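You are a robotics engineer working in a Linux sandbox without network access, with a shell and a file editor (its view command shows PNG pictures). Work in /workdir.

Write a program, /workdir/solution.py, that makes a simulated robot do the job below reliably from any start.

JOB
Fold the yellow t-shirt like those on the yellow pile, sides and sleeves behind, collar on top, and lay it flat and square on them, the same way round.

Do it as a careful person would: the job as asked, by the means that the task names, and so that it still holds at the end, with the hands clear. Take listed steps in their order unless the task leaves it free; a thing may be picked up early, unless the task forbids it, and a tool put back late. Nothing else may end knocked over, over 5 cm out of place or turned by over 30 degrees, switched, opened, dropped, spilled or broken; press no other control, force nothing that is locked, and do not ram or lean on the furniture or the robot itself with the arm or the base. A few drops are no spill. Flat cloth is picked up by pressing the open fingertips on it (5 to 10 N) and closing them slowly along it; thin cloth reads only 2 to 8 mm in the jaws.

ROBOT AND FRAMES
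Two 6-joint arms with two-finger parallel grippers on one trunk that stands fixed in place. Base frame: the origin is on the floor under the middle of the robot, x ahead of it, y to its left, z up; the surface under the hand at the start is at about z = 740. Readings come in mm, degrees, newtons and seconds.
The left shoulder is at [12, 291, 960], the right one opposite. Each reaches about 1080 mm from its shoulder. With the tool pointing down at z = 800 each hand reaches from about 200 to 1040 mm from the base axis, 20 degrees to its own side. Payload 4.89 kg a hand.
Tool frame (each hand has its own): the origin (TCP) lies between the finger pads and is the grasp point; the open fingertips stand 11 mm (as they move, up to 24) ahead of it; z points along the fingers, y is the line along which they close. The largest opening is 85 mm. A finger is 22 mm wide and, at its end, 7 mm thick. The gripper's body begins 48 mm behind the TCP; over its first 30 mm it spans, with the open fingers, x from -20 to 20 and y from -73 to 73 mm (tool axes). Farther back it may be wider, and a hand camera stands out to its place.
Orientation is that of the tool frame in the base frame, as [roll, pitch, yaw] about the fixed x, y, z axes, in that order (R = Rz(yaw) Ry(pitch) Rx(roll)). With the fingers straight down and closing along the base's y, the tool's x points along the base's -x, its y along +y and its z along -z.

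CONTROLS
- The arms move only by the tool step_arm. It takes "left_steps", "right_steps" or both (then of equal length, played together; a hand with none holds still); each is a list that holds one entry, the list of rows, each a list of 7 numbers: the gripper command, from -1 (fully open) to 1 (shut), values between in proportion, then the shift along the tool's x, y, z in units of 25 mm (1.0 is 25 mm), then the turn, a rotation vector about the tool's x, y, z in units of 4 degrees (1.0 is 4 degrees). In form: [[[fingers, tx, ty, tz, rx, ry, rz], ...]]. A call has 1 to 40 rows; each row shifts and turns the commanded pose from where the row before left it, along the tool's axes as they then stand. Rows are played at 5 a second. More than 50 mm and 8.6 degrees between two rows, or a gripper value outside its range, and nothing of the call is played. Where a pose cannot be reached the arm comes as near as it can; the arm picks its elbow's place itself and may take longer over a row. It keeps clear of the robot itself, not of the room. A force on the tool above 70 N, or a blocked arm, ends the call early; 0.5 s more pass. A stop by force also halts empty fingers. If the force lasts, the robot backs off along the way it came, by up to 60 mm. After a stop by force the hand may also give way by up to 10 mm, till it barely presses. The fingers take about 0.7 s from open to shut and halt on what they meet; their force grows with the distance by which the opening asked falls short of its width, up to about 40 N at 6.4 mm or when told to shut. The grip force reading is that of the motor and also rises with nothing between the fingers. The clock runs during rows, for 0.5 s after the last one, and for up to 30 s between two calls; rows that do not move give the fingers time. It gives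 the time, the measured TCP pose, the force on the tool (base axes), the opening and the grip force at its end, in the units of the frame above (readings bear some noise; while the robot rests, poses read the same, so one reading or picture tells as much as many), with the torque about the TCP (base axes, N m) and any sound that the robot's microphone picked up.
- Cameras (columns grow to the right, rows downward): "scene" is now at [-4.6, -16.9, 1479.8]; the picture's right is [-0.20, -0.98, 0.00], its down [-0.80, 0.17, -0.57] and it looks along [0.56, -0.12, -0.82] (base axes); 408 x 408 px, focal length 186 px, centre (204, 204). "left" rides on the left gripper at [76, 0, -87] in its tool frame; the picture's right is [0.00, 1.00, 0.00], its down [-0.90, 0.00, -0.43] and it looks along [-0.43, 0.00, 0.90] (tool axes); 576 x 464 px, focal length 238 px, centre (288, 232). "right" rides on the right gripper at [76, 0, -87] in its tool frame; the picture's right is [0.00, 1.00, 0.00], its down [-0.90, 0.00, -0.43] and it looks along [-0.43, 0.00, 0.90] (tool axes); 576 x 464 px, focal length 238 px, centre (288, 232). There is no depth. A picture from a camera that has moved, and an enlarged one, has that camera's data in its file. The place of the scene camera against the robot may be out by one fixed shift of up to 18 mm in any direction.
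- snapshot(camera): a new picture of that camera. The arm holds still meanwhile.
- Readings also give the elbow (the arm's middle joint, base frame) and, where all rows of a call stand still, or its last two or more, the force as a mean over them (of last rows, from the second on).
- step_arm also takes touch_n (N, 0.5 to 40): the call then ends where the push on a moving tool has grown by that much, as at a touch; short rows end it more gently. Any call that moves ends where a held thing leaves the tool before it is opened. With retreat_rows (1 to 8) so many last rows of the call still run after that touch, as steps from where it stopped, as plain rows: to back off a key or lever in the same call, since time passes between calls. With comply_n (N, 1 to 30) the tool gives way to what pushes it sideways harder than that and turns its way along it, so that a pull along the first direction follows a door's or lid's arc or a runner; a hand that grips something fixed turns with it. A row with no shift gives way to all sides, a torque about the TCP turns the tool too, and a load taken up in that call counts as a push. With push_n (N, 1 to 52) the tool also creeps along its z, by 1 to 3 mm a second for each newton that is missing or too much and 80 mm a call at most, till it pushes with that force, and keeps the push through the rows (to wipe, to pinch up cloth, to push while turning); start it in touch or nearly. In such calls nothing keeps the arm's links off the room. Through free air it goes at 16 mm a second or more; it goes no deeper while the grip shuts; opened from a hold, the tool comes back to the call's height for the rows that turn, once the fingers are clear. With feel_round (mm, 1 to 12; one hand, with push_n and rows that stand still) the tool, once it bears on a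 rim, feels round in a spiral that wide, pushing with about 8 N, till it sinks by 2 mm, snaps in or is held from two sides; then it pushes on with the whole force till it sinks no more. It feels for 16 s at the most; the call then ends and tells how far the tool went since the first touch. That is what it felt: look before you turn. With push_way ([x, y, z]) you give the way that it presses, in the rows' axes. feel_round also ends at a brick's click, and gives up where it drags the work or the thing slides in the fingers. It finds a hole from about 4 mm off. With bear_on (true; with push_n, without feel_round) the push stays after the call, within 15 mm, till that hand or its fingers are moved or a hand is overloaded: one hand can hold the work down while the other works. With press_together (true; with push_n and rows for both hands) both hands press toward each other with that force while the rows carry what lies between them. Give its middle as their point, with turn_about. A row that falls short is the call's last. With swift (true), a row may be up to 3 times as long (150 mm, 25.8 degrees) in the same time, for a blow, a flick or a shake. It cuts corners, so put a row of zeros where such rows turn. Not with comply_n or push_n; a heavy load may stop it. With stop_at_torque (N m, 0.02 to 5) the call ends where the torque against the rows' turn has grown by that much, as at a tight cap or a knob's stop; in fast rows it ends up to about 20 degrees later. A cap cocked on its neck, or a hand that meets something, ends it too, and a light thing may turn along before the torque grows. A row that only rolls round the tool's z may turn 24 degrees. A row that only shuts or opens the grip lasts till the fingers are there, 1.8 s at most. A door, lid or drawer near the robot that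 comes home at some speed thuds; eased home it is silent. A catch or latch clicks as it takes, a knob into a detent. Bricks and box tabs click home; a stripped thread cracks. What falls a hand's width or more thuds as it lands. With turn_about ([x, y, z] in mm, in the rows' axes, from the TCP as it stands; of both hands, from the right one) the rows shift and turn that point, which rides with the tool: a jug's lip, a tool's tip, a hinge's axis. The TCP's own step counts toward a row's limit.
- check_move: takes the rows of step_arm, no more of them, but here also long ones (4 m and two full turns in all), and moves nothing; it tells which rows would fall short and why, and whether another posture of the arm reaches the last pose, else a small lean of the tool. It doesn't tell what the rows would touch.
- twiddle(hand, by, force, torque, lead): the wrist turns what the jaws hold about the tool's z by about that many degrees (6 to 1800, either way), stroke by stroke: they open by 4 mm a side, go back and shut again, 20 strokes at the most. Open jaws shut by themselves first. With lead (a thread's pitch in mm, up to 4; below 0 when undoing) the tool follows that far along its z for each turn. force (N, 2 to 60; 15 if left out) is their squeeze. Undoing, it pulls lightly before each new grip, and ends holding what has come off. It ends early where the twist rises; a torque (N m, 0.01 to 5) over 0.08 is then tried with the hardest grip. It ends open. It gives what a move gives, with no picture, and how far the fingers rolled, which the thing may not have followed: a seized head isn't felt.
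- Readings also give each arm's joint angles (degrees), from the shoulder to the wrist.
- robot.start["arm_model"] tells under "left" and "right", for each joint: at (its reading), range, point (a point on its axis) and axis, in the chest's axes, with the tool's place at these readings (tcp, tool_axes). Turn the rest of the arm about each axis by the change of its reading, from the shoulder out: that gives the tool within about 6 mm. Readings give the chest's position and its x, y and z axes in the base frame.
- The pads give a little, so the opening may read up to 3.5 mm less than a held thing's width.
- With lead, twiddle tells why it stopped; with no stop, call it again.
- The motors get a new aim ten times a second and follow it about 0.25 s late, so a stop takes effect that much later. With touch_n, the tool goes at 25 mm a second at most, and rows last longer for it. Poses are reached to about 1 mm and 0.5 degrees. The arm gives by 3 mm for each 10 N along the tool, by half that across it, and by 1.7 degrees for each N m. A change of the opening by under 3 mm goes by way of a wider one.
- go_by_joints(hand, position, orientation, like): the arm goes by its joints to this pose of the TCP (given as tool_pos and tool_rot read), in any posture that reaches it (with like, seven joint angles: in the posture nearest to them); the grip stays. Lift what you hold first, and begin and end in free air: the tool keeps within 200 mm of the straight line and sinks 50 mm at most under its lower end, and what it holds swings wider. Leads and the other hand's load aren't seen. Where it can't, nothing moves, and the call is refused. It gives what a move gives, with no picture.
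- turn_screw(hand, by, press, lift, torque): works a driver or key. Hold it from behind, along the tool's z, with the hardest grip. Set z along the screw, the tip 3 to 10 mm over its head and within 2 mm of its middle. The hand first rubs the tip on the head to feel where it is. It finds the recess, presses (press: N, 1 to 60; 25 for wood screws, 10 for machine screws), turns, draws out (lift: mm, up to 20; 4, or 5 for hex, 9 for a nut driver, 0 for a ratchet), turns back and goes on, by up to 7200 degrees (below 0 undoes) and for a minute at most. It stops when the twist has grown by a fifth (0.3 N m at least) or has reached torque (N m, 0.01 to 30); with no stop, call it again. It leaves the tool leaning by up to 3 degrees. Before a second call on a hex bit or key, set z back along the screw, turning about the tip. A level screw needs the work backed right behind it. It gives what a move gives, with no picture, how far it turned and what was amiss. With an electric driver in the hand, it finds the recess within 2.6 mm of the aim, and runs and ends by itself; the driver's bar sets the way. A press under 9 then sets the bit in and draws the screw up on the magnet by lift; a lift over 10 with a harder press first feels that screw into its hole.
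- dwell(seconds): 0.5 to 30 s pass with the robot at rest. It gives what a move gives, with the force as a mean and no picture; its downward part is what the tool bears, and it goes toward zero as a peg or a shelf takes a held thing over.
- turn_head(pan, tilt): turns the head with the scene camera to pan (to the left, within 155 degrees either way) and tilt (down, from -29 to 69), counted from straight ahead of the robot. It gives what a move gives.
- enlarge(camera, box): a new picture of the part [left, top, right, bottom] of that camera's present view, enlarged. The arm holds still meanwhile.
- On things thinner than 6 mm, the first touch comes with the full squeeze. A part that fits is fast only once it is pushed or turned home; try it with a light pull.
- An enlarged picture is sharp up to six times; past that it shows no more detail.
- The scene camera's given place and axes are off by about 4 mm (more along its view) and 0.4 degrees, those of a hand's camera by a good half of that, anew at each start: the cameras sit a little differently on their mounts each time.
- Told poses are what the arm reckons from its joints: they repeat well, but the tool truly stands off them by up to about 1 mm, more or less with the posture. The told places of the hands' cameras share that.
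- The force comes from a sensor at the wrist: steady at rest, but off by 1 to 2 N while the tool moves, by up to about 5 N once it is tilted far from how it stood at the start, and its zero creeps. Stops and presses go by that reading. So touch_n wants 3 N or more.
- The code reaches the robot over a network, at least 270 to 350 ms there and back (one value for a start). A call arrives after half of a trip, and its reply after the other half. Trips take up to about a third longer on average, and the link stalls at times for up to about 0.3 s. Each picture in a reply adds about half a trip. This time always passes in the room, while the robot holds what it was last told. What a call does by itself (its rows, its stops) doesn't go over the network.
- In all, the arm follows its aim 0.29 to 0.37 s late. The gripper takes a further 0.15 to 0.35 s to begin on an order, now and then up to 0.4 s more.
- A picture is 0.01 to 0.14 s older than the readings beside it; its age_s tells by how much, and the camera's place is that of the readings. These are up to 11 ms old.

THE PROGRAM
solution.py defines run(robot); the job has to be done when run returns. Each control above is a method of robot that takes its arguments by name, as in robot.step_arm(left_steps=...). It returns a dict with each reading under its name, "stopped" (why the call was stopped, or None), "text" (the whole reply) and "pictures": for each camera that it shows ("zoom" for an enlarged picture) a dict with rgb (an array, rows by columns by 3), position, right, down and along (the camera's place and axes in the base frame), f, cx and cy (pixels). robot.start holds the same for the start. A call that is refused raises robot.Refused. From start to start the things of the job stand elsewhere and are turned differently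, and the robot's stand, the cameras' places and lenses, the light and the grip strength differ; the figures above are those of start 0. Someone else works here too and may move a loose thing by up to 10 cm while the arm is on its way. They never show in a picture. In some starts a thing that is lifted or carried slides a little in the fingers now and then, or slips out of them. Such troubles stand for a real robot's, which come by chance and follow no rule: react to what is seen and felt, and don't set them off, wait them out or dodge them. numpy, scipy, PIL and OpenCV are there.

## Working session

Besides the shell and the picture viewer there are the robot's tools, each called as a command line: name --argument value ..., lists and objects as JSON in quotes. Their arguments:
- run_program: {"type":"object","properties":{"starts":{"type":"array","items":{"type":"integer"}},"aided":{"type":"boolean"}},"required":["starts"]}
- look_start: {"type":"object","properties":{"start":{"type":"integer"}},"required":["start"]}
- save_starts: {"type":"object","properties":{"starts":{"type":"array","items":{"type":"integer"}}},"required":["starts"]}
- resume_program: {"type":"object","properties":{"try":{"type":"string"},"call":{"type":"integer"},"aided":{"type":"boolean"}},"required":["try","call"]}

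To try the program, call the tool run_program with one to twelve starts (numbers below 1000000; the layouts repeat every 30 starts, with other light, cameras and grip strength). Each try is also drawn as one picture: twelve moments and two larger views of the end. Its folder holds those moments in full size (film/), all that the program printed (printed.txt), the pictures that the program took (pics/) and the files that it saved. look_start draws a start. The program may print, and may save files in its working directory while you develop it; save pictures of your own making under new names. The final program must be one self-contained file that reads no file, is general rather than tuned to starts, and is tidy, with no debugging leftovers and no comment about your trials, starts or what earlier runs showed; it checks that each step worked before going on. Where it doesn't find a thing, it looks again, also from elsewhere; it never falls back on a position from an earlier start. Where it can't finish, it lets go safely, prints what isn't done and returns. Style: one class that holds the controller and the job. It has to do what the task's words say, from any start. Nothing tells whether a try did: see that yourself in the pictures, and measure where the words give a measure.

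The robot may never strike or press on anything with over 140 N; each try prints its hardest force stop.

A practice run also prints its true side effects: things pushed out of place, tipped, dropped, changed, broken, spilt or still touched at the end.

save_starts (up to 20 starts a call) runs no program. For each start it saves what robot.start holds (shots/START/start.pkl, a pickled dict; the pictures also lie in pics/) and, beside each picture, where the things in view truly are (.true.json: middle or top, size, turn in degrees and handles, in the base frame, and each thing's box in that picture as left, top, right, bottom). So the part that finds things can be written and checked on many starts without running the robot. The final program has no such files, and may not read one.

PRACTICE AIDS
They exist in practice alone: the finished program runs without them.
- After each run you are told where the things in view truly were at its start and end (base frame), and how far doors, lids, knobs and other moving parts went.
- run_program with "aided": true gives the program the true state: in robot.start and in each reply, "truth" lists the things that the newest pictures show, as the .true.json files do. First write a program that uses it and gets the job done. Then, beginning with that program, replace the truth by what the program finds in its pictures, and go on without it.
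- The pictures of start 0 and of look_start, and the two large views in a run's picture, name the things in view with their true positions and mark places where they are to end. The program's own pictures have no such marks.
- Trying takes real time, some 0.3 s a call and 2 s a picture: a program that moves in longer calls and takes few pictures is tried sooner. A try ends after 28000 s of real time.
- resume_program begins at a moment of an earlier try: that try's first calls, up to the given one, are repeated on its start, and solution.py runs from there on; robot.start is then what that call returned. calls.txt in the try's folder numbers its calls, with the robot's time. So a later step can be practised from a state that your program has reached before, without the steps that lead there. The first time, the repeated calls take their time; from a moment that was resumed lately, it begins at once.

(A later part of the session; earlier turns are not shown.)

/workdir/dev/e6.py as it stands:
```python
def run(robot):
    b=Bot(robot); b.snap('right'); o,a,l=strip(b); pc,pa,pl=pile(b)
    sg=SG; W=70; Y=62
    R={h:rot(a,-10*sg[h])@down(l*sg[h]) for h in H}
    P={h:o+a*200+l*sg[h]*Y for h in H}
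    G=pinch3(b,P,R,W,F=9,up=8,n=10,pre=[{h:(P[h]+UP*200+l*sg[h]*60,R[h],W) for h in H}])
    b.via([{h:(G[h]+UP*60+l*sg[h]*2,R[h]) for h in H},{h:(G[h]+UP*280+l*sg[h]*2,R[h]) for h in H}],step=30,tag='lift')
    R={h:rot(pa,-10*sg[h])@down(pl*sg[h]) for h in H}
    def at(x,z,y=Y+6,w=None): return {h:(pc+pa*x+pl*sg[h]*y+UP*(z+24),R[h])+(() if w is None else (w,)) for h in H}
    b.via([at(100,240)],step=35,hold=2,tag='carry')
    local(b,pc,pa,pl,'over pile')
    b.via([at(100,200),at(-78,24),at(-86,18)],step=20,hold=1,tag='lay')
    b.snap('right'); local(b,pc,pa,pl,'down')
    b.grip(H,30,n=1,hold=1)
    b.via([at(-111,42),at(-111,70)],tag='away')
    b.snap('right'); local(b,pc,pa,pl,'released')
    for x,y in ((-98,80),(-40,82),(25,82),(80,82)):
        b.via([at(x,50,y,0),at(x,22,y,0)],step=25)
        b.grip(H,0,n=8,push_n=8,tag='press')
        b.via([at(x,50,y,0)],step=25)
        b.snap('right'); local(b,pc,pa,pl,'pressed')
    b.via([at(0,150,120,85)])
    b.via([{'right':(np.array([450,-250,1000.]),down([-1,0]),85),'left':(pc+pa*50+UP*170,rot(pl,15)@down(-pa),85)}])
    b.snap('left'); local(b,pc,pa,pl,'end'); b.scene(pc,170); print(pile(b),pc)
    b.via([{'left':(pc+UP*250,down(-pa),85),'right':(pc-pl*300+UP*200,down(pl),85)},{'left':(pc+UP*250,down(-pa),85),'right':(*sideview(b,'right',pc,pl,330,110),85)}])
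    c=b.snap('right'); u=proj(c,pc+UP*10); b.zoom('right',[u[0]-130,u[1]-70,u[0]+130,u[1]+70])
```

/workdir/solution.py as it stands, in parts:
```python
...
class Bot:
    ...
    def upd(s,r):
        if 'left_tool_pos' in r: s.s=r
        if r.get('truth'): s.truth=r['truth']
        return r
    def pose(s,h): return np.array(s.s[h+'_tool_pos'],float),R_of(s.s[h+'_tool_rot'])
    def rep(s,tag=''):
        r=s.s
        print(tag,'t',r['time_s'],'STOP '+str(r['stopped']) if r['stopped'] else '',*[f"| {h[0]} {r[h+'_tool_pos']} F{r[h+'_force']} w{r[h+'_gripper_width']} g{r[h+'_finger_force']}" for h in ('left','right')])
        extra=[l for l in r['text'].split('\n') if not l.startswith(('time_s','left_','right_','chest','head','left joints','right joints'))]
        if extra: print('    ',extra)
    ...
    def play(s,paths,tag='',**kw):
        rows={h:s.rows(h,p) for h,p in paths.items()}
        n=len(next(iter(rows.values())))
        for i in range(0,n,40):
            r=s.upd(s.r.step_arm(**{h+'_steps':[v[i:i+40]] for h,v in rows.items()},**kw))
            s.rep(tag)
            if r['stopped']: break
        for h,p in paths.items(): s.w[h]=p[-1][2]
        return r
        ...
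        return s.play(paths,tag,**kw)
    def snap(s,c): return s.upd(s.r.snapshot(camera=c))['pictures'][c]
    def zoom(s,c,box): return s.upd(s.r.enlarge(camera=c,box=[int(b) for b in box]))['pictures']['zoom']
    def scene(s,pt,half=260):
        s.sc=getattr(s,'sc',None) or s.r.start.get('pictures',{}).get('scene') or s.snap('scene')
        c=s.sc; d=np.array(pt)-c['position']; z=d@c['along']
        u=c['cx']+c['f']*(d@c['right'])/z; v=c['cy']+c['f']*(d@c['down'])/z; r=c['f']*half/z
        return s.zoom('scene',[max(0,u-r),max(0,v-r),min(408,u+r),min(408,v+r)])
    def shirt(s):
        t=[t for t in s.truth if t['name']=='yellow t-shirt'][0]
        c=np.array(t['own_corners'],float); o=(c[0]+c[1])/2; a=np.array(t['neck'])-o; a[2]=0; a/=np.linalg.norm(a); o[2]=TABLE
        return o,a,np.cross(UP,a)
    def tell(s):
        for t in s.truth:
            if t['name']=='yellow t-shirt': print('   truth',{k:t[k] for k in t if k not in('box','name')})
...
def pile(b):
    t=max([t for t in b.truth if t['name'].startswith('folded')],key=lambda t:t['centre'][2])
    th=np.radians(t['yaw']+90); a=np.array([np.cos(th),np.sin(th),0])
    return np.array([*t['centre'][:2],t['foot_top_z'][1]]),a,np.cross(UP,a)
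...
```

View /workdir/dev/m.png

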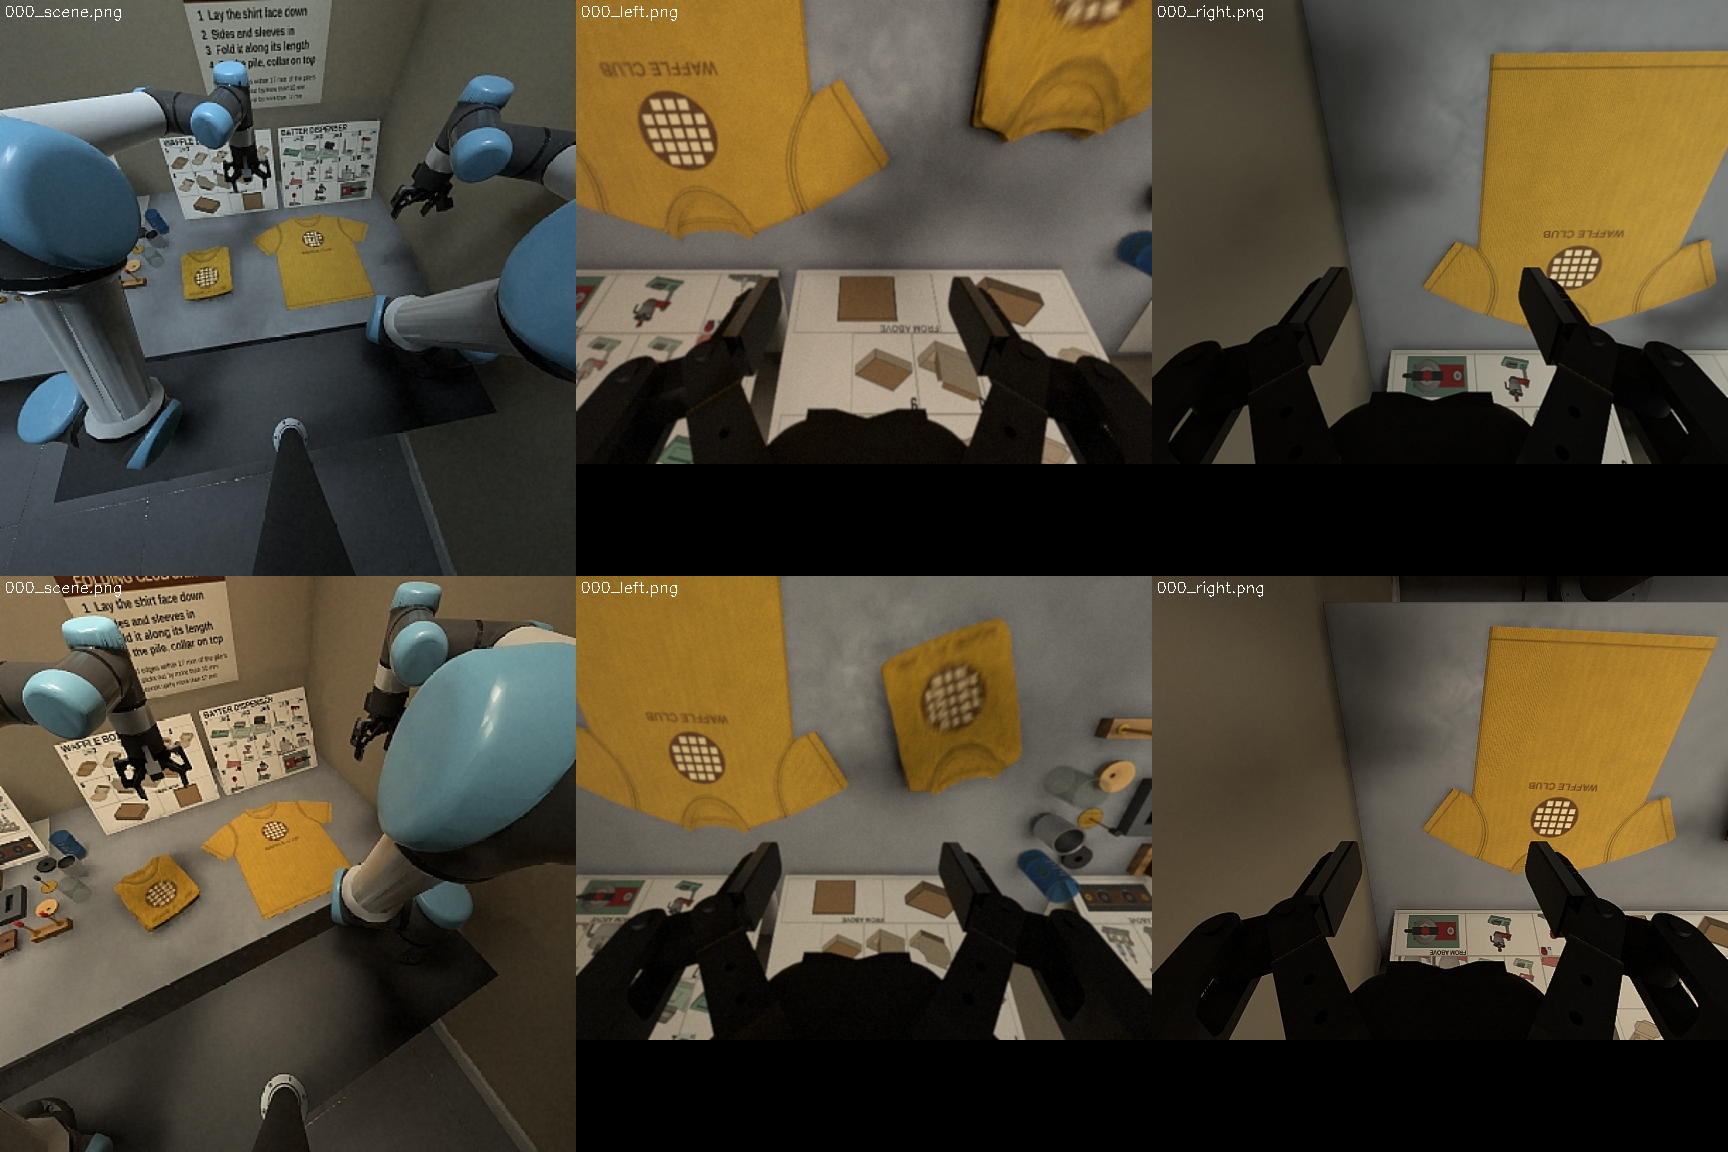

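```bash
mkdir -p /workdir/dev && cd /workdir/dev && cat > main.py <<'EOF'
"""Fold the yellow t-shirt like those on the pile and lay it on them.

The shirt stays face up. Each side is pinched along its fold line, lifted and
set down again so that the side and its sleeve come to lie behind. The strip is
then pinched across its middle, hangs double, and is laid on the pile ends first.

A "place" is (x, y, heading) on the table. The shirt's place is the middle of its
hem and the pile's is its centre; both head towards the collar. "along" is measured
that way and "across" to the left of it. Lengths are in mm.
"""
import cv2
import numpy as np
from scipy.spatial.transform import Rotation

TABLE = 740.0
UP = np.array([0.0, 0.0, 1.0])
HANDS = ("left", "right")
SIDE = {"left": 1, "right": -1}
FULL_OPENING = 85.0
CAMERA_IN_TOOL = np.array([76.0, 0.0, -87.0])

# The left half of the spread shirt as (along, across), from the hem to the neck.
HALF_SHIRT = [(-1, 0), (-1, 165), (263, 165), (247, 203), (335, 260), (397, 163),
              (433, 70), (447, 55), (436, 33), (432, 0)]
LOGO_ALONG, LOGO_RADIUS = 301.0, 46.0
HEM_PINCH, SHOULDER_PINCH = 20.0, 405.0
USUAL_PILE = (229.0, 189.0)

MAP_X, MAP_Y, MAP_CELL = (50.0, 950.0), (-800.0, 700.0), 5.0


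def axes(place):
    """The unit vectors along and across a place."""
    c, s = np.cos(place[2]), np.sin(place[2])
    return np.array([c, s, 0.0]), np.array([-s, c, 0.0])


def spot(place, along, across, z):
    """The base-frame point(s) with these coordinates on a place."""
    a, l = axes(place)
    return (np.array([place[0], place[1], z]) + np.asarray(along, float)[..., None] * a
            + np.asarray(across, float)[..., None] * l)


def shifted(place, along, across, turn=0.0):
    return np.array([*spot(place, along, across, 0.0)[:2], place[2] + turn])


def turned(axis, degrees):
    return Rotation.from_rotvec(np.asarray(axis, float) * np.radians(degrees)).as_matrix()


def pointing_down(camera_side):
    """The tool's axes with the fingers down and the camera on the given side."""
    return np.column_stack([camera_side, np.cross(-UP, camera_side), -UP])


def tip_length(opening):
    """How far the fingertips stand ahead of the TCP."""
    return 11.0 + 13.0 * np.sqrt(1.0 - (opening / FULL_OPENING) ** 2)


def box_outline(length, width):
    return np.array([(-1, -1), (-1, 1), (1, 1), (1, -1)]) * (length / 2, width / 2)


class Trouble(Exception):
    """The job cannot go on."""


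class ShirtFolder:
    def __init__(self, robot):
        self.robot = robot
        self.now = robot.start
        self.opening = {hand: FULL_OPENING for hand in HANDS}
        self.shirt = self.pile = None
        self.folded = set()
        self.pile_size = USUAL_PILE
        self.pile_top = TABLE + 40.0

    # ---------------------------------------------------------------- moving

    def call(self, control, **arguments):
        reply = getattr(self.robot, control)(**arguments)
        if "left_tool_pos" in reply:
            self.now = reply
        return reply

    def pose(self, hand):
        turn = Rotation.from_euler("xyz", self.now[hand + "_tool_rot"], degrees=True)
        return np.array(self.now[hand + "_tool_pos"], float), turn.as_matrix()

    def rows(self, stations, step=40.0, turn=8.0, hold=0):
        """Rows through stations, each a dict of hand: (position, axes, opening)."""
        rows = {hand: [] for hand in stations[0]}
        last = {hand: (*self.pose(hand), self.opening[hand]) for hand in rows}
        for station in stations:
            ways = {hand: (station[hand][0] - last[hand][0],
                           Rotation.from_matrix(last[hand][1].T @ station[hand][1]).as_rotvec())
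                    for hand in rows}
            count = int(np.ceil(max(max(np.linalg.norm(way) / step, np.degrees(np.linalg.norm(spin)) / turn, 1)
                                    for way, spin in ways.values())))
            for hand, (way, spin) in ways.items():
                _, start, opening = last[hand]
                for i in range(count):
                    tool = start @ Rotation.from_rotvec(spin * i / count).as_matrix()
                    width = opening + (station[hand][2] - opening) * (i + 1) / count
                    rows[hand].append([float(v) for v in (1 - 2 * width / FULL_OPENING, *(tool.T @ way / count / 25),
                                                          *(np.degrees(spin) / count / 4))])
            last = station
        return {hand: r + [[r[-1][0]] + [0.0] * 6] * hold for hand, r in rows.items()}

    def play(self, rows, **options):
        """Plays rows; returns why they were stopped, or None."""
        for first in range(0, len(next(iter(rows.values()))), 40):
            part = {hand: r[first:first + 40] for hand, r in rows.items()}
            reply = self.call("step_arm", **{hand + "_steps": [r] for hand, r in part.items()}, **options)
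            for hand, r in part.items():
                self.opening[hand] = (1 - r[-1][0]) * FULL_OPENING / 2
            if reply["stopped"]:
                return reply["stopped"]
        return None

    def move(self, *stations, step=40.0, hold=0, **options):
        return self.play(self.rows(stations, step=step, hold=hold), **options)

    def grip(self, opening, count=1, hold=0, hands=HANDS, **options):
        """Works the fingers in `count` rows while the hands keep their places."""
        rows = {}
        for hand in hands:
            widths = [*np.linspace(self.opening[hand], opening, count + 1)[1:], *[opening] * hold]
            rows[hand] = [[float(1 - 2 * w / FULL_OPENING)] + [0.0] * 6 for w in widths]
        return self.play(rows, **options)

    def in_reach(self, *stations):
        rows = self.rows(stations, step=150.0, turn=25.0)
        try:
            reply = self.robot.check_move(**{hand + "_steps": [r] for hand, r in rows.items()})
        except self.robot.Refused:
            return False
        return "every row is in reach" in reply["text"]

    def press(self, points, tools, opening, force):
        """Sets the fingertips on the given points and leans on them lightly."""
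        def at(gap):
            return {hand: (points[hand] - tools[hand][:, 2] * (tip_length(opening) + gap), tools[hand], opening)
                    for hand in points}
        self.move(at(45), at(18))
        self.move(at(-3), step=5.0, touch_n=6)
        for _ in range(4):
            self.grip(opening, 4, hands=list(points), push_n=force)
            if all(abs(self.now[hand + "_force"][2]) > force / 2 for hand in points):
                return True
        return False

    def jaw_gaps(self):
        return [self.now[hand + "_gripper_width"] for hand in HANDS]

    # ---------------------------------------------------------------- seeing

    @staticmethod
    def view_of(camera, picture):
        """A picture with, for each pixel, how yellow it is (0 to 1; NaN where it tells nothing)."""
        rgb = cv2.GaussianBlur(np.asarray(picture["rgb"], np.float32), (0, 0), 0.7)
        red, green, blue = rgb.transpose(2, 0, 1)
        cloth = np.clip(((red - blue) / (red + 5) - 0.28) / 0.28, 0, 1)
        cloth *= np.clip((green / (red + 1) - 0.45) / 0.1, 0, 1)
        cloth[rgb.max(axis=2) < 22] = np.nan
        if camera in HANDS:
            row, column = np.indices(cloth.shape)
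            cloth[row > 238 + 0.6 * np.maximum(0, abs(column - picture["cx"]) - 125)] = np.nan
        return dict(picture, cloth=cloth, grey=rgb.mean(axis=2), weight=1.0 if camera in HANDS else 0.4)

    def look(self, *cameras):
        return [self.view_of(camera, self.call("snapshot", camera=camera)["pictures"][camera]) for camera in cameras]

    @staticmethod
    def sample(view, points, layer="cloth"):
        """What a view shows at a grid of base-frame points."""
        rays = points - np.asarray(view["position"], float)
        depth = np.maximum(rays @ np.asarray(view["along"], float), 1.0)
        column = view["cx"] - 0.5 + view["f"] * (rays @ np.asarray(view["right"], float)) / depth
        row = view["cy"] - 0.5 + view["f"] * (rays @ np.asarray(view["down"], float)) / depth
        return cv2.remap(view[layer], np.clip(column, -9, 9999).astype(np.float32),
                         np.clip(row, -9, 9999).astype(np.float32), cv2.INTER_LINEAR,
                         borderMode=cv2.BORDER_CONSTANT, borderValue=np.nan)

    def evidence(self, views, points):
        """+1 where the views show cloth, -1 where they show none, 0 where they don't tell."""
        total, weight = 0.0, 0.0
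        for view in views:
            cloth = self.sample(view, points)
            total = total + view["weight"] * np.nan_to_num(2 * cloth - 1)
            weight = weight + view["weight"] * np.isfinite(cloth)
        return (total / np.maximum(weight, 1e-6)).astype(np.float32)

    def search(self, views, outline, z, near=None):
        """The place where an outline fits the yellow best, and the share of it that agrees."""
        x, y = np.meshgrid(np.arange(*MAP_X, MAP_CELL), np.arange(*MAP_Y, MAP_CELL), indexing="ij")
        seen = self.evidence(views, np.dstack([x, y, np.full_like(x, z)]))
        middle = (outline.min(axis=0) + outline.max(axis=0)) / 2
        size = int(np.linalg.norm(outline - middle, axis=1).max() / MAP_CELL) + 8
        seen = np.pad(seen, size)
        best = (-np.inf, None)
        for heading in np.radians(np.arange(-45, 46, 3)):
            corners = spot((0, 0, heading), *(outline - middle).T, 0.0)[:, 1::-1] / MAP_CELL + size
            inside = cv2.fillPoly(np.zeros((2 * size + 1,) * 2, np.uint8), [np.round(corners * 8).astype(np.int32)],
                                  1, shift=3).astype(np.float32)
            disc = cv2.getStructuringElement(cv2.MORPH_ELLIPSE, (13, 13))
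            pattern = 2 * inside - cv2.dilate(inside, disc) - 0.75 * cv2.erode(inside, disc)
            score = cv2.matchTemplate(seen, pattern, cv2.TM_CCORR) / abs(pattern).sum()
            if near is not None:
                expected = spot(near, *middle, z)
                score -= 2e-4 * np.hypot(x - expected[0], y - expected[1]) + 0.05 * abs(heading - near[2])
            i, j = np.unravel_index(score.argmax(), score.shape)
            if score[i, j] > best[0]:
                best = (score[i, j], shifted((x[i, j], y[i, j], heading), *-middle))
        return best[1], best[0]

    def edge_offsets(self, views, place, points, normals, z, reach):
        """How far out along its normal the cloth ends at each point (NaN where no view shows it)."""
        way = np.arange(-reach - 7, reach + 8.0)
        lines = points[:, None] + way[:, None] * normals[:, None]
        found = np.full((len(views), len(points)), np.nan)
        for offsets, view in zip(found, views):
            cloth = self.sample(view, spot(place, lines[..., 0], lines[..., 1], z))
            windows = np.lib.stride_tricks.sliding_window_view(cloth, 15, axis=1)
            drop = np.nan_to_num(windows[..., :7].mean(axis=2) - windows[..., 8:].mean(axis=2))
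            at = drop.argmax(axis=1)
            clear = drop.max(axis=1) > 0.55
            offsets[clear] = (way[at] - 0.5 + windows[np.arange(len(points)), at].sum(axis=1))[clear]
        return found

    @staticmethod
    def probes(outline, spacing=8.0, margin=8.0):
        """Points on an outline's longer edges, with their outward normals."""
        points, normals = [], []
        for start, end in zip(outline, np.roll(outline, -1, axis=0)):
            length = np.linalg.norm(end - start)
            for s in np.arange(margin, length - margin, spacing):
                way = (end - start) / length
                points.append(start + s * way)
                normals.append((-way[1], way[0]))
        return np.array(points), np.array(normals)

    def refine(self, views, outline, place, z, stretch=False):
        """Fits an outline to the cloth's edges. Returns its place, its scales and the edges' misfits."""
        scale = np.ones(2)
        for reach in (22, 14, 14):
            points, normals = self.probes(outline * scale)
            offsets = self.edge_offsets(views, place, points, normals, z, reach)
            seen = np.isfinite(offsets)
            index = np.nonzero(seen)[1]
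            p, n, misfit = points[index], normals[index], offsets[seen]
            terms = np.column_stack([n, (p[:, 0] * n[:, 1] - p[:, 1] * n[:, 0]) / 200, p * n / 100 * stretch])
            weight = np.ones(len(misfit))
            for _ in range(6):
                change = np.linalg.solve(terms.T @ (terms * weight[:, None]) + 0.05 * np.eye(5),
                                         terms.T @ (weight * misfit))
                weight = 1 / (1 + ((misfit - terms @ change) / 3.0) ** 2)
            place = shifted(place, change[0], change[1], change[2] / 200)
            scale *= 1 + change[3:] / 100
        return place, scale, misfit - terms @ change

    # ---------------------------------------------------------------- the shirt

    def fold_line(self, along):
        """How far from the middle a side is folded; the shoulders go in more, as they spread later."""
        return self.pile_size[1] / 2 + np.interp(along, (HEM_PINCH, SHOULDER_PINCH), (-2.0, -8.0))

    def outline(self):
        """The shirt's outline with the sides that are folded so far."""
        halves = []
        for side in (1, -1):
            half = HALF_SHIRT
            if side in self.folded:
                half = [half[0], (-1, self.fold_line(0)), (427, self.fold_line(427)), *half[-4:]]
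            halves.append(np.array(half, float) * (1, side))
        return np.vstack([halves[0], halves[1][-2:0:-1]])

    def survey(self, views):
        """Finds shirt and pile roughly."""
        self.shirt, shirt_score = self.search(views, self.outline(), TABLE + 3)
        self.pile, pile_score = self.search(views, box_outline(*self.pile_size), TABLE + 25)
        return shirt_score, pile_score

    def find_shirt(self, hover):
        """Hovers over the shirt and fixes its place from both hands' cameras."""
        for _ in range(4):
            self.move(hover(), hold=1)
            views = self.look(*HANDS)
            rough, score = self.search(views, self.outline(), TABLE + 3, near=self.shirt)
            place, _, misfit = self.refine(views, self.outline(), rough, TABLE + 3 + 2 * len(self.folded))
            moved = np.linalg.norm(spot(place, [0, 430], 0, 0) - spot(self.shirt, [0, 430], 0, 0), axis=1).max()
            self.shirt = place
            self.note("shirt", place, score, len(misfit), np.percentile(abs(misfit), [50, 90]), moved)
            if moved < 45:
                return
        raise Trouble("the shirt was not found")

    def fold_side(self, side):
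        def tools():
            return {hand: pointing_down(-axes(self.shirt)[0]) for hand in HANDS}

        def points(out=0.0, z=TABLE):
            return {hand: spot(self.shirt, along, side * (self.fold_line(along) + out), z)
                    for hand, along in (("left", HEM_PINCH), ("right", SHOULDER_PINCH))}

        def station(out, z, opening):
            return {hand: (point, tools()[hand], opening) for hand, point in points(out, z).items()}

        self.find_shirt(lambda: station(-30, TABLE + 195, 40.0))
        self.press(points(z=TABLE + 3), tools(), 40.0, 7)
        self.look(*HANDS)
        self.grip(0.0, 7, hold=2, push_n=6)
        self.note("closed", self.jaw_gaps())
        z = np.mean([self.pose(hand)[0][2] for hand in HANDS])
        shift = 40.0
        if side > 0:
            corners = spot(self.pile, *box_outline(*self.pile_size).T, 0.0)
            gap = min((corners - spot(self.shirt, 0, self.fold_line(0), 0.0)) @ axes(self.shirt)[1])
            shift = float(np.clip(gap - 110, 45, 110))
        stopped = self.move(station(-10, z + 30, 0.0), station(shift - 190, z + 162, 0.0), step=20.0, hold=2)
        self.note("lifted", shift, self.jaw_gaps())
        if stopped:
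            raise Trouble("slipped: " + stopped)
        stopped = self.move(station(shift - 10, z + 8, 0.0), station(shift, z + 6, 0.0), step=15.0, hold=1)
        self.note("laid", self.jaw_gaps())
        if stopped:
            raise Trouble("slipped: " + stopped)
        self.grip(30.0, hold=1)
        self.move(station(shift + 15, z + 40, 30.0), station(shift, z + 120, 30.0))
        self.folded.add(side)
        self.shirt = shifted(self.shirt, 0, side * shift)

    # ---------------------------------------------------------------- the pile

    def measure_pile(self):
        """Looks down on the pile from two sides: its height, place and size."""
        for _ in range(3):
            tool = pointing_down(-axes(self.pile)[0])
            views = []
            for across in (60, -60):
                camera = spot(self.pile, -28, across, self.pile_top + 340)
                self.move({"left": (camera - tool @ CAMERA_IN_TOOL, tool, FULL_OPENING)}, hold=1)
                views += self.look("left")
            rough, score = self.search(views, box_outline(*self.pile_size), self.pile_top - 10, near=self.pile)
            moved = np.linalg.norm(rough[:2] - self.pile[:2])
            self.pile = rough
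            if moved < 35:
                break
        along, across = np.meshgrid(np.arange(-70, 70.0), np.arange(-60, 60.0))
        heights = np.arange(TABLE + 5, TABLE + 130)
        likeness = []
        for z in heights:
            first, second = (self.sample(view, spot(self.pile, along, across, z), "grey") for view in views)
            both = np.isfinite(first + second)
            likeness.append(np.corrcoef(first[both], second[both])[0, 1])
        self.pile_top = heights[np.argmax(likeness)]
        self.pile, scale, misfit = self.refine(views, box_outline(*USUAL_PILE), self.pile, self.pile_top - 10, True)
        self.note("pile", self.pile, score, self.pile_top, max(likeness), USUAL_PILE * scale, len(misfit),
                  np.percentile(abs(misfit), [50, 90]))

    @staticmethod
    def side_by_side(place, tilt=0.0):
        """Tools that close along a place, cameras outward, leaning apart and tilted ahead."""
        a, l = axes(place)
        return {hand: turned(l, -tilt * (hand == "right")) @ turned(a, -10 * side) @ pointing_down(l * side)
                for hand, side in SIDE.items()}

    def over(self, place, along, across, z, opening, tilt=0.0):
        """Both hands side by side with their TCPs at these coordinates."""
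        tools = self.side_by_side(place, tilt)
        return {hand: (spot(place, along, across * side, z), tools[hand], opening) for hand, side in SIDE.items()}

    def fold_onto_pile(self):
        middle = 200.0
        self.move({"left": (spot(self.shirt, HEM_PINCH, 130, TABLE + 180), self.pose("left")[1], 70.0),
                   "right": (spot(self.shirt, 350, -130, TABLE + 180), self.pose("right")[1], 70.0)})
        self.find_shirt(lambda: self.over(self.shirt, middle, 100, TABLE + 200, 70.0))
        points = {hand: spot(self.shirt, middle, 62 * side, TABLE + 6) for hand, side in SIDE.items()}
        self.press(points, self.side_by_side(self.shirt), 70.0, 9)
        self.look(*HANDS)
        self.grip(0.0, 7, hold=2, push_n=8)
        self.note("closed", self.jaw_gaps())
        stopped = self.move(self.over(self.shirt, middle, 68, TABLE + 85, 0.0),
                            self.over(self.shirt, middle, 68, self.pile_top + 264, 0.0), step=30.0)
        self.note("lifted", self.jaw_gaps())
        if stopped:
            raise Trouble("slipped: " + stopped)
        top = self.pile_top + tip_length(0.0)
        tilt = next((t for t in (0, 15, 30) if self.in_reach(self.over(self.pile, 100, 68, top + 240, 0.0, t))), 30)
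        stopped = self.move(self.over(self.pile, 100, 68, top + 240, 0.0, tilt), step=35.0, hold=2)
        self.note("carried", tilt, self.jaw_gaps())
        if stopped:
            raise Trouble("slipped: " + stopped)
        self.look(*HANDS)
        stopped = self.move(self.over(self.pile, 100, 68, top + 200, 0.0, tilt),
                            self.over(self.pile, -78, 68, top + 24, 0.0),
                            self.over(self.pile, -86, 68, top + 18, 0.0), step=20.0, hold=1)
        self.note("on pile", self.jaw_gaps())
        if stopped:
            raise Trouble("slipped: " + stopped)
        self.grip(30.0, hold=1)
        self.move(self.over(self.pile, -111, 68, top + 42, 30.0), self.over(self.pile, -111, 68, top + 70, 30.0))

    def pat_flat(self):
        top = self.pile_top + tip_length(0.0)
        self.look("left")
        self.note("released")
        for along in (-98, -40, 25, 80):
            self.move(self.over(self.pile, along, 82, top + 50, 0.0), self.over(self.pile, along, 82, top + 22, 0.0),
                      step=25.0)
            self.grip(0.0, 8, push_n=8)
            self.move(self.over(self.pile, along, 82, top + 50, 0.0), step=25.0)
        self.move(self.over(self.pile, 0, 110, top + 170, FULL_OPENING))

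    def inspect(self):
        self.move({"right": (spot(self.pile, -100, -400, TABLE + 230), pointing_down(-axes(self.pile)[0]), FULL_OPENING)})
        tool = pointing_down(-axes(self.pile)[0])
        camera = spot(self.pile, -28, 0, self.pile_top + 350)
        self.move({"left": (camera - tool @ CAMERA_IN_TOOL, tool, FULL_OPENING)}, hold=1)
        self.look("left")
        self.note("end")

    # ---------------------------------------------------------------- the job

    def note(self, *what):
        pass

    def do_job(self):
        scores = self.survey([self.view_of(*item) for item in self.robot.start["pictures"].items()])
        self.note("survey", self.shirt, self.pile, scores)
        self.measure_pile()
        for side in (1, -1):
            self.fold_side(side)
        self.fold_onto_pile()
        self.pat_flat()
        self.inspect()

    def run(self):
        try:
            self.do_job()
        except Trouble as trouble:
            print("Not done:", trouble)
            self.look("left", "right", "scene")
            self.note("trouble")


def run(robot):
    ShirtFolder(robot).run()
EOF
cat > wrap.py <<'EOF'


# ---- dev wrapper (logging only)
np.set_printoptions(precision=2, suppress=True, linewidth=200)
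class Dev(ShirtFolder):
    truth = None; ncall = 0
    def call(self, control, **a):
        r = super().call(control, **a); self.ncall += 1
        if r.get("truth"): self.truth = r["truth"]; self.fresh = True; self.keep(r["truth"])
        if control == "step_arm":
            o = {k: v for k, v in a.items() if not k.endswith("_steps")}
            n = len(next(v for k, v in a.items() if k.endswith("_steps"))[0])
            extra = [l for l in r["text"].split("\n") if l and not l.startswith(("time_s", "left_", "right_", "chest", "head"))]
            print("   .%d t%.1f n%d" % (self.ncall, r["time_s"], n), o or "", *["| %s %s Fz%.0f w%.1f g%.0f" % (h[0], np.round(r[h + "_tool_pos"]).astype(int), r[h + "_force"][2], r[h + "_gripper_width"], r[h + "_finger_force"]) for h in HANDS], "STOP " + r["stopped"] if r["stopped"] else "", extra if extra and not r["stopped"] else "")
        return r
    def in_reach(self, *s):
        self.ncall += 1
        return super().in_reach(*s)
    def keep(self, truth):
        import json
        with open("truth.jsonl", "a") as f: f.write(json.dumps({"call": self.ncall, "t": self.now["time_s"], "things": truth}) + "\n")
    def note(self, tag, *what):
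        print(tag.upper(), "t%.1f" % self.now["time_s"], *[np.round(w, 3) if not isinstance(w, str) else w for w in what])
        truth = self.truth or self.robot.start.get("truth")
        if not truth or not getattr(self, "fresh", True): return
        self.fresh = False
        def loc(place, P, z):
            a, l = axes(place); return [[round((p - spot(place, 0, 0, z)) @ v) for v in (a, l, UP)] for p in np.array(P, float)]
        piles = [t for t in truth if t["name"].startswith("folded")]
        if piles and self.pile is not None:
            t = max(piles, key=lambda t: t["centre"][2])
            self.tp = np.array([*t["centre"][:2], np.radians(t["yaw"] + 90)])
            if tag in ("pile", "survey", "end", "released", "trouble", "repile"):
                print("     TRUE pile", t["centre"], t["yaw"] + 90, "in est frame", loc(self.pile, [t["centre"]], TABLE), "dturn %.1f" % (t["yaw"] + 90 - np.degrees(self.pile[2])))
        for t in truth:
            if t["name"] == "yellow t-shirt" and tag != "pile":
                onpile = tag in ("end", "released", "patted")
                place, z = (self.tp, 782) if onpile else (self.shirt, TABLE)
                print("     TRUE shirt", "own", loc(place, t["own_corners"], z), "neck", loc(place, [t["neck"]], z), "outline", loc(place, t["corners"], z), "top", t["top_z"] - z, "open", t["lies_open"])


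def run(robot):
    Dev(robot).run()
EOF
cat > mk2.sh <<'EOF'
#!/bin/bash
# mk2.sh [extra.py] : solution.py = main.py + logging wrapper (+ extra)
cd /workdir; cat dev/main.py dev/wrap.py "$@" > solution.py; python3 -m py_compile solution.py
EOF
chmod +x mk2.sh
cat > t_survey.py <<'EOF'
import sys,pickle,json,time,numpy as np
sys.path.insert(0,'/workdir/dev'); from main import *
class R: pass
for s in range(40):
    r=R(); r.start=pickle.load(open(f'/workdir/shots/{s}/start.pkl','rb'))
    T=json.load(open(f'/workdir/shots/{s}/pics/000_scene.true.json'))['things']
    t=[t for t in T if t['name']=='yellow t-shirt'][0]
    c=np.array(t['own_corners']); o=(c[0]+c[1])/2; a=np.array(t['neck'])-o
    p=max([t for t in T if t['name'].startswith('folded')],key=lambda t:t['centre'][2])
    f=ShirtFolder(r); t0=time.time()
    sc=f.survey([f.view_of(*i) for i in r.start['pictures'].items()])
    print(s,'shirt d',np.round(f.shirt[:2]-o[:2]),round(np.degrees(f.shirt[2]-np.arctan2(a[1],a[0])),1),'pile d',np.round(f.pile[:2]-p['centre'][:2]),round(np.degrees(f.pile[2])-p['yaw']-90),np.round(sc,2),round(time.time()-t0,2))
EOF
python3 t_survey.py
```

```text
0 shirt d [ 3. -2.] 1.0 pile d [6. 3.] 1 [0.83 0.72] 0.33
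1 shirt d [1. 5.] -1.2 pile d [4. 0.] -3 [0.85 0.71] 0.19
2 shirt d [3. 1.] -0.0 pile d [3. 4.] 4 [0.86 0.75] 0.16
3 shirt d [3. 0.] -0.7 pile d [ 1. -4.] 1 [0.88 0.71] 0.15
4 shirt d [-3. 10.] -1.7 pile d [-8.  9.] -1 [0.89 0.82] 0.16
5 shirt d [-0. -2.] 0.7 pile d [-8.  0.] 0 [0.89 0.79] 0.16
6 shirt d [ 4. -4.] -0.5 pile d [0. 8.] -2 [0.85 0.79] 0.16
7 shirt d [ 2. -5.] 0.4 pile d [-2.  4.] 0 [0.84 0.76] 0.17
8 shirt d [1. 4.] -0.7 pile d [6. 0.] -3 [0.81 0.76] 0.22
9 shirt d [ 7. -4.] 1.5 pile d [7. 7.] -3 [0.86 0.76] 0.17
10 shirt d [2. 7.] -1.0 pile d [5. 5.] -2 [0.86 0.78] 0.17
11 shirt d [ 6. -6.] 1.1 pile d [ 6. -1.] 0 [0.86 0.77] 0.16
12 shirt d [1. 3.] -0.5 pile d [0. 6.] 3 [0.88 0.8 ] 0.16
13 shirt d [ 2. -5.] 1.0 pile d [5. 7.] 3 [0.81 0.82] 0.15
14 shirt d [3. 4.] -1.4 pile d [-4. 10.] -7 [0.9  0.79] 0.15
15 shirt d [ 1. -7.] 1.1 pile d [-3.  2.] 0 [0.88 0.76] 0.15
16 shirt d [-0.  5.] -1.1 pile d [-3. 11.] -7 [0.86 0.77] 0.15
17 shirt d [ 0. -6.] 1.9 pile d [4. 7.] 3 [0.88 0.78] 0.15
18 shirt d [14.  3.] -1.8 pile d [9. 3.] -3 [0.81 0.8 ] 0.14
19 shirt d [2. 6.] -1.5 pile d [7. 2.] -3 [0.88 0.74] 0.15
20 shirt d [ 2. -2.] 1.1 pile d [2. 7.] -2 [0.87 0.81] 0.14
21 shirt d [1. 1.] -1.2 pile d [3. 5.] 1 [0.87 0.82] 0.14
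22 shirt d [3. 1.] -0.3 pile d [1. 7.] 1 [0.85 0.77] 0.15
23 shirt d [-0.  0.] -0.5 pile d [-8. -6.] 3 [0.91 0.75] 0.15
24 shirt d [1. 4.] -0.3 pile d [0. 2.] 3 [0.9  0.72] 0.17
25 shirt d [ 8. -6.] 0.4 pile d [6. 3.] -2 [0.83 0.84] 0.17
26 shirt d [-0. -4.] 1.4 pile d [-6.  5.] 4 [0.9  0.79] 0.15
27 shirt d [ 2. -4.] 0.9 pile d [-4.  2.] -4 [0.92 0.8 ] 0.15
28 shirt d [2. 0.] -0.2 pile d [1. 3.] 0 [0.89 0.74] 0.15
29 shirt d [1. 2.] 0.3 pile d [4. 6.] -5 [0.92 0.82] 0.16
30 shirt d [ 3. -2.] 1.0 pile d [-4.  3.] 1 [0.89 0.75] 0.15
31 shirt d [ 5. -7.] 1.8 pile d [ 9. 10.] -3 [0.86 0.75] 0.15
32 shirt d [-2. -4.] -0.0 pile d [-7. -6.] 4 [0.85 0.7 ] 0.16
33 shirt d [3. 0.] -0.7 pile d [ 1. -4.] 1 [0.82 0.75] 0.15
34 shirt d [3. 3.] 1.3 pile d [-3. 10.] -1 [0.87 0.76] 0.15
35 shirt d [-0. -2.] 0.7 pile d [-8. -5.] 3 [0.89 0.78] 0.14
36 shirt d [4. 1.] -0.5 pile d [ 0. -2.] -2 [0.87 0.77] 0.14
37 shirt d [ 7. -0.] 0.4 pile d [3. 9.] 0 [0.81 0.75] 0.15
38 shirt d [ 1. -1.] -0.7 pile d [-4.  0.] -3 [0.87 0.74] 0.14
39 shirt d [-2.  2.] -1.5 pile d [-3.  2.] 0 [0.86 0.76] 0.15
```

```bash
cd /workdir
dev/mk2.sh
```

```text
(no output)
```

run_program --starts '[3,18,8]' --aided true

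```text
start 3: the program ran to its end; ended at 142 s after 65 calls; force stops 0; side effects: none; picture: runs/014_start3/film.png
truly, at the start (base frame, mm): yellow t-shirt middle [515.0, -213.0, 742.0], its own corners (two of the hem, then the upper outer ends) [[282.0, -49.0, 742.0], [286.0, -382.0, 742.0], [633.0, -464.0, 743.0], [626.0, 41.0, 743.0]], the middle of its top edge [718.0, -210.0, 742.0], 100% lying open; leaflet middle [882.0, 120.0, 873.0], turned -90.0 degrees; folded yellow t-shirt middle [479.0, 224.0, 771.0], turned -85.0 degrees; folded yellow t-shirt middle [491.0, 231.0, 750.0], turned -88.0 degrees; leaflet middle [882.0, -330.0, 873.0], turned -90.0 degrees
truly, at the end (base frame, mm): yellow t-shirt middle [455.0, 223.0, 792.0], its own corners (two of the hem, then the upper outer ends) [[519.0, 281.0, 783.0], [510.0, 168.0, 790.0], [516.0, 264.0, 790.0], [501.0, 200.0, 788.0]], the middle of its top edge [589.0, 230.0, 783.0], 33% lying open; folded yellow t-shirt middle [479.0, 224.0, 771.0], turned -85.0 degrees; folded yellow t-shirt middle [491.0, 231.0, 750.0], turned -88.0 degrees; coffee flask middle [570.0, 428.0, 776.0], turned -90.0 degrees; drip needle middle [480.0, 477.0, 792.0], turned 90.0 degrees; grounds cup middle [657.0, 428.0, 774.0], turned -90.0 degrees; drip needle middle [480.0, 533.0, 792.0], turned 90.0 degrees; water tank middle [743.0, 428.0, 787.0], turned -90.0 degrees; cork funnel middle [560.0, 515.0, 748.0], turned 90.0 degrees; mesh filter middle [647.0, 515.0, 770.0], turned 90.0 degrees; leaflet middle [882.0, 120.0, 873.0], turned -90.0 degrees
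Fz7 w0.0 g23  ["left joints allow a turn about the tool's z of: [80.0, -270.0]", "right joints allow a turn about the tool's z of: [220.0, -120.0]"]
   .55 t120.8 n2  | l [428 304 848] Fz-1 w0.0 g23 | r [443 140 849] Fz-0 w0.0 g23  ["left joints allow a turn about the tool's z of: [80.0, -270.0]", "right joints allow a turn about the tool's z of: [220.0, -120.0]"]
   .56 t122.7 n5  | l [493 309 823] Fz-1 w0.0 g23 | r [507 147 823] Fz1 w0.0 g24  ["left joints allow a turn about the tool's z of: [80.0, -270.0]", "right joints allow a turn about the tool's z of: [230.0, -110.0]"]
   .57 t125.2 n8 {'push_n': 8} | l [493 308 814] Fz8 w0.0 g23 | r [508 148 814] Fz6 w0.0 g24  ["left joints allow a turn about the tool's z of: [80.0, -260.0]", "right joints allow a turn about the tool's z of: [230.0, -120.0]"]
   .58 t126.5 n2  | l [493 309 848] Fz-2 w0.0 g23 | r [507 146 849] Fz-0 w0.0 g23  ["left joints allow a turn about the tool's z of: [80.0, -260.0]", "right joints allow a turn about the tool's z of: [230.0, -110.0]"]
   .59 t128.4 n5  | l [548 314 823] Fz-1 w0.0 g23 | r [562 151 823] Fz0 w0.0 g23  ["left joints allow a turn about the tool's z of: [80.0, -260.0]", "right joints allow a turn about the tool's z of: [230.0, -110.0]"]
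   .60 t130.9 n8 {'push_n': 8} | l [549 312 810] Fz7 w0.0 g23 | r [563 153 810] Fz7 w0.0 g23  ["left joints allow a turn about the tool's z of: [80.0, -260.0]", "right joints allow a turn about the tool's z of: [230.0, -110.0]"]
   .61 t132.3 n2  | l [548 315 848] Fz-1 w0.0 g22 | r [561 151 848] Fz1 w0.0 g22  ["left joints allow a turn about the tool's z of: [80.0, -260.0]", "right joints allow a turn about the tool's z of: [230.0, -110.0]"]
   .62 t134.3 n4  | l [465 335 970] Fz-1 w84.7 g0 | r [484 116 971] Fz0 w85.1 g0  ["left joints allow a turn about the tool's z of: [70.0, -270.0]", "right joints allow a turn about the tool's z of: [230.0, -110.0]"]
   .63 t137.6 n12  | l [466 335 970] Fz-1 w84.7 g0 | r [ 411 -182  969] Fz-0 w85.1 g0  ["right joints allow a turn about the tool's z of: [160.0, -180.0]"]
   .64 t141.1 n13  | l [ 524  230 1040] Fz-1 w84.7 g0 | r [ 411 -182  969] Fz1 w85.1 g0  ["left joints allow a turn about the tool's z of: [180.0, -160.0]"]
END t141.1
     TRUE pile [479.0, 224.0, 771.0] 5.0 in est frame [[3, -2, 31]] dturn -0.0
     TRUE shirt own [[45, 53, 1], [26, -58, 8], [40, 37, 8], [20, -26, 6]] neck [[110, -4, 1]] outline [[-128, 88, 17], [-124, -88, 18], [97, -103, 2], [87, 104, -2]] top 31.0 open 0.33

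start 18: the program ran to its end; ended at 139 s after 65 calls; force stops 0; side effects: none; picture: runs/014_start18/film.png
truly, at the start (base frame, mm): yellow t-shirt middle [564.0, -216.0, 742.0], its own corners (two of the hem, then the upper outer ends) [[327.0, -57.0, 742.0], [338.0, -389.0, 742.0], [687.0, -464.0, 743.0], [671.0, 40.0, 743.0]], the middle of its top edge [767.0, -209.0, 742.0], 100% lying open; folded yellow t-shirt middle [656.0, 227.0, 771.0], turned -114.0 degrees; folded yellow t-shirt middle [665.0, 232.0, 750.0], turned -116.0 degrees
truly, at the end (base frame, mm): yellow t-shirt middle [642.0, 237.0, 793.0], its own corners (two of the hem, then the upper outer ends) [[724.0, 246.0, 789.0], [672.0, 117.0, 790.0], [710.0, 264.0, 800.0], [684.0, 204.0, 788.0]], the middle of its top edge [759.0, 185.0, 783.0], 33% lying open; folded yellow t-shirt middle [656.0, 227.0, 771.0], turned -114.0 degrees; folded yellow t-shirt middle [665.0, 232.0, 750.0], turned -116.0 degrees; leaflet middle [932.0, 120.0, 873.0], turned -90.0 degrees; grounds cup middle [707.0, 428.0, 774.0], turned -90.0 degrees; water tank middle [793.0, 428.0, 787.0], turned -90.0 degrees; coffee flask middle [620.0, 428.0, 776.0], turned -90.0 degrees; drip needle middle [530.0, 477.0, 792.0], turned 90.0 degrees; mesh filter middle [697.0, 515.0, 770.0], turned 90.0 degrees; cork funnel middle [610.0, 515.0, 748.0], turned 90.0 degrees; tank lid middle [783.0, 515.0, 748.0], turned 90.0 degrees; drip needle middle [530.0, 533.0, 792.0], turned 90.0 degrees
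82 171 812] Fz7 w0.0 g20  ["left joints allow a turn about the tool's z of: [50.0, -290.0]", "right joints allow a turn about the tool's z of: [200.0, -140.0]"]
   .55 t116.8 n2  | l [646 320 845] Fz0 w0.0 g21 | r [581 170 844] Fz-1 w0.0 g20  ["left joints allow a turn about the tool's z of: [50.0, -290.0]", "right joints allow a turn about the tool's z of: [200.0, -140.0]"]
   .56 t118.8 n5  | l [706 295 820] Fz2 w0.0 g21 | r [642 145 821] Fz0 w0.0 g19  ["left joints allow a turn about the tool's z of: [50.0, -290.0]", "right joints allow a turn about the tool's z of: [200.0, -140.0]"]
   .57 t121.4 n8 {'push_n': 8} | l [706 294 814] Fz7 w0.0 g22 | r [642 146 814] Fz7 w0.0 g20  ["left joints allow a turn about the tool's z of: [50.0, -290.0]", "right joints allow a turn about the tool's z of: [200.0, -140.0]"]
   .58 t122.8 n2  | l [706 294 845] Fz-1 w0.0 g22 | r [641 145 844] Fz-0 w0.0 g20  ["left joints allow a turn about the tool's z of: [50.0, -290.0]", "right joints allow a turn about the tool's z of: [200.0, -140.0]"]
   .59 t124.8 n5  | l [757 274 820] Fz0 w0.0 g22 | r [692 122 821] Fz1 w0.0 g19  ["left joints allow a turn about the tool's z of: [60.0, -290.0]", "right joints allow a turn about the tool's z of: [210.0, -130.0]"]
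   .60 t127.4 n8 {'push_n': 8} | l [757 272 810] Fz8 w0.0 g22 | r [693 125 810] Fz7 w0.0 g19  ["left joints allow a turn about the tool's z of: [60.0, -290.0]", "right joints allow a turn about the tool's z of: [210.0, -130.0]"]
   .61 t128.8 n2  | l [756 273 844] Fz0 w0.0 g22 | r [691 122 843] Fz-1 w0.0 g19  ["left joints allow a turn about the tool's z of: [60.0, -290.0]", "right joints allow a turn about the tool's z of: [210.0, -130.0]"]
   .62 t130.7 n4  | l [694 330 968] Fz-0 w85.0 g0 | r [606 128 968] Fz0 w85.0 g0  ["left joints allow a turn about the tool's z of: [50.0, -290.0]", "right joints allow a turn about the tool's z of: [200.0, -140.0]"]
   .63 t134.1 n12  | l [694 330 968] Fz-0 w85.0 g0 | r [401 -99 972] Fz0 w85.0 g0  ["right joints allow a turn about the tool's z of: [120.0, -220.0]"]
   .64 t137.8 n13  | l [ 694  211 1036] Fz0 w85.0 g0 | r [400 -98 972] Fz-0 w85.0 g0  ["left joints allow a turn about the tool's z of: [150.0, -190.0]"]
END t137.8
     TRUE pile [656.0, 227.0, 771.0] -24.0 in est frame [[6, 0, 31]] dturn -0.7
     TRUE shirt own [[54, 45, 7], [59, -94, 8], [34, 56, 18], [35, -10, 6]] neck [[111, 4, 1]] outline [[-110, -92, 9], [106, -85, 8], [90, 111, 0], [-123, 90, 8]] top 30.0 open 0.33

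start 8: the program ran to its end; ended at 144 s after 66 calls; force stops 0; side effects: none; picture: runs/014_start8/film.png
truly, at the start (base frame, mm): yellow t-shirt middle [512.0, -302.0, 742.0], its own corners (two of the hem, then the upper outer ends) [[288.0, -126.0, 742.0], [274.0, -459.0, 742.0], [617.0, -559.0, 743.0], [637.0, -55.0, 743.0]], the middle of its top edge [715.0, -310.0, 742.0], 100% lying open; folded yellow t-shirt middle [519.0, 115.0, 771.0], turned -72.0 degrees; folded yellow t-shirt middle [528.0, 125.0, 750.0], turned -74.0 degrees; leaflet middle [932.0, 20.0, 873.0], turned -90.0 degrees
truly, at the end (base frame, mm): yellow t-shirt middle [499.0, 110.0, 793.0], its own corners (two of the hem, then the upper outer ends) [[504.0, 225.0, 766.0], [599.0, 35.0, 787.0], [549.0, 165.0, 790.0], [553.0, 106.0, 789.0]], the middle of its top edge [621.0, 148.0, 783.0], 33% lying open; folded yellow t-shirt middle [517.0, 114.0, 771.0], turned -72.0 degrees; folded yellow t-shirt middle [527.0, 125.0, 750.0], turned -74.0 degrees; coffee flask middle [620.0, 328.0, 776.0], turned -90.0 degrees; drip needle middle [530.0, 377.0, 792.0], turned 90.0 degrees; grounds cup middle [707.0, 328.0, 774.0], turned -90.0 degrees; drip needle middle [530.0, 433.0, 792.0], turned 90.0 degrees; water tank middle [793.0, 328.0, 787.0], turned -90.0 degrees; cork funnel middle [610.0, 415.0, 748.0], turned 90.0 degrees; mesh filter middle [697.0, 415.0, 770.0], turned 90.0 degrees; leaflet middle [932.0, -430.0, 873.0], turned -90.0 degrees; leaflet middle [932.0, 20.0, 873.0], turned -90.0 degrees
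 813] Fz8 w0.0 g32  ["left joints allow a turn about the tool's z of: [110.0, -230.0]", "right joints allow a turn about the tool's z of: [250.0, -90.0]"]
   .56 t122.3 n2  | l [452 178 840] Fz0 w0.0 g32 | r [505  23 839] Fz-0 w0.0 g33  ["left joints allow a turn about the tool's z of: [110.0, -230.0]", "right joints allow a turn about the tool's z of: [250.0, -90.0]"]
   .57 t124.3 n5  | l [514 199 814] Fz2 w0.0 g32 | r [566  44 815] Fz2 w0.0 g32  ["left joints allow a turn about the tool's z of: [110.0, -240.0]", "right joints allow a turn about the tool's z of: [250.0, -90.0]"]
   .58 t126.8 n8 {'push_n': 8} | l [514 198 811] Fz7 w0.0 g32 | r [566  44 814] Fz7 w0.0 g32  ["left joints allow a turn about the tool's z of: [110.0, -240.0]", "right joints allow a turn about the tool's z of: [250.0, -90.0]"]
   .59 t128.2 n2  | l [513 199 840] Fz1 w0.0 g32 | r [566  44 838] Fz0 w0.0 g32  ["left joints allow a turn about the tool's z of: [110.0, -240.0]", "right joints allow a turn about the tool's z of: [250.0, -90.0]"]
   .60 t130.2 n5  | l [566 216 814] Fz1 w0.0 g33 | r [619  60 814] Fz0 w0.0 g32  ["left joints allow a turn about the tool's z of: [100.0, -240.0]", "right joints allow a turn about the tool's z of: [250.0, -90.0]"]
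   .61 t132.7 n8 {'push_n': 8} | l [566 216 809] Fz8 w0.0 g32 | r [618  61 810] Fz8 w0.0 g32  ["left joints allow a turn about the tool's z of: [100.0, -240.0]", "right joints allow a turn about the tool's z of: [250.0, -90.0]"]
   .62 t134.1 n2  | l [566 216 839] Fz0 w0.0 g32 | r [618  62 838] Fz-0 w0.0 g32  ["left joints allow a turn about the tool's z of: [100.0, -240.0]", "right joints allow a turn about the tool's z of: [250.0, -90.0]"]
   .63 t136.0 n4  | l [481 218 962] Fz1 w85.2 g0 | r [551  10 963] Fz0 w85.2 g0  ["left joints allow a turn about the tool's z of: [100.0, -240.0]", "right joints allow a turn about the tool's z of: [250.0, -90.0]"]
   .64 t139.5 n12  | l [481 218 962] Fz1 w85.2 g0 | r [ 550 -298  970] Fz0 w85.2 g0  ["right joints allow a turn about the tool's z of: [190.0, -150.0]"]
   .65 t143.1 n13  | l [ 561  128 1032] Fz1 w85.2 g0 | r [ 550 -298  970] Fz0 w85.2 g0  ["left joints allow a turn about the tool's z of: [210.0, -140.0]"]
END t143.1
     TRUE pile [517.0, 114.0, 771.0] 18.0 in est frame [[1, 1, 31]] dturn -0.8
     TRUE shirt own [[22, 110, -16], [54, -100, 5], [46, 39, 8], [32, -19, 7]] neck [[109, 0, 1]] outline [[-119, 84, 12], [-109, -93, 13], [103, -97, 1], [88, 108, -1]] top 30.0 open 0.33
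```

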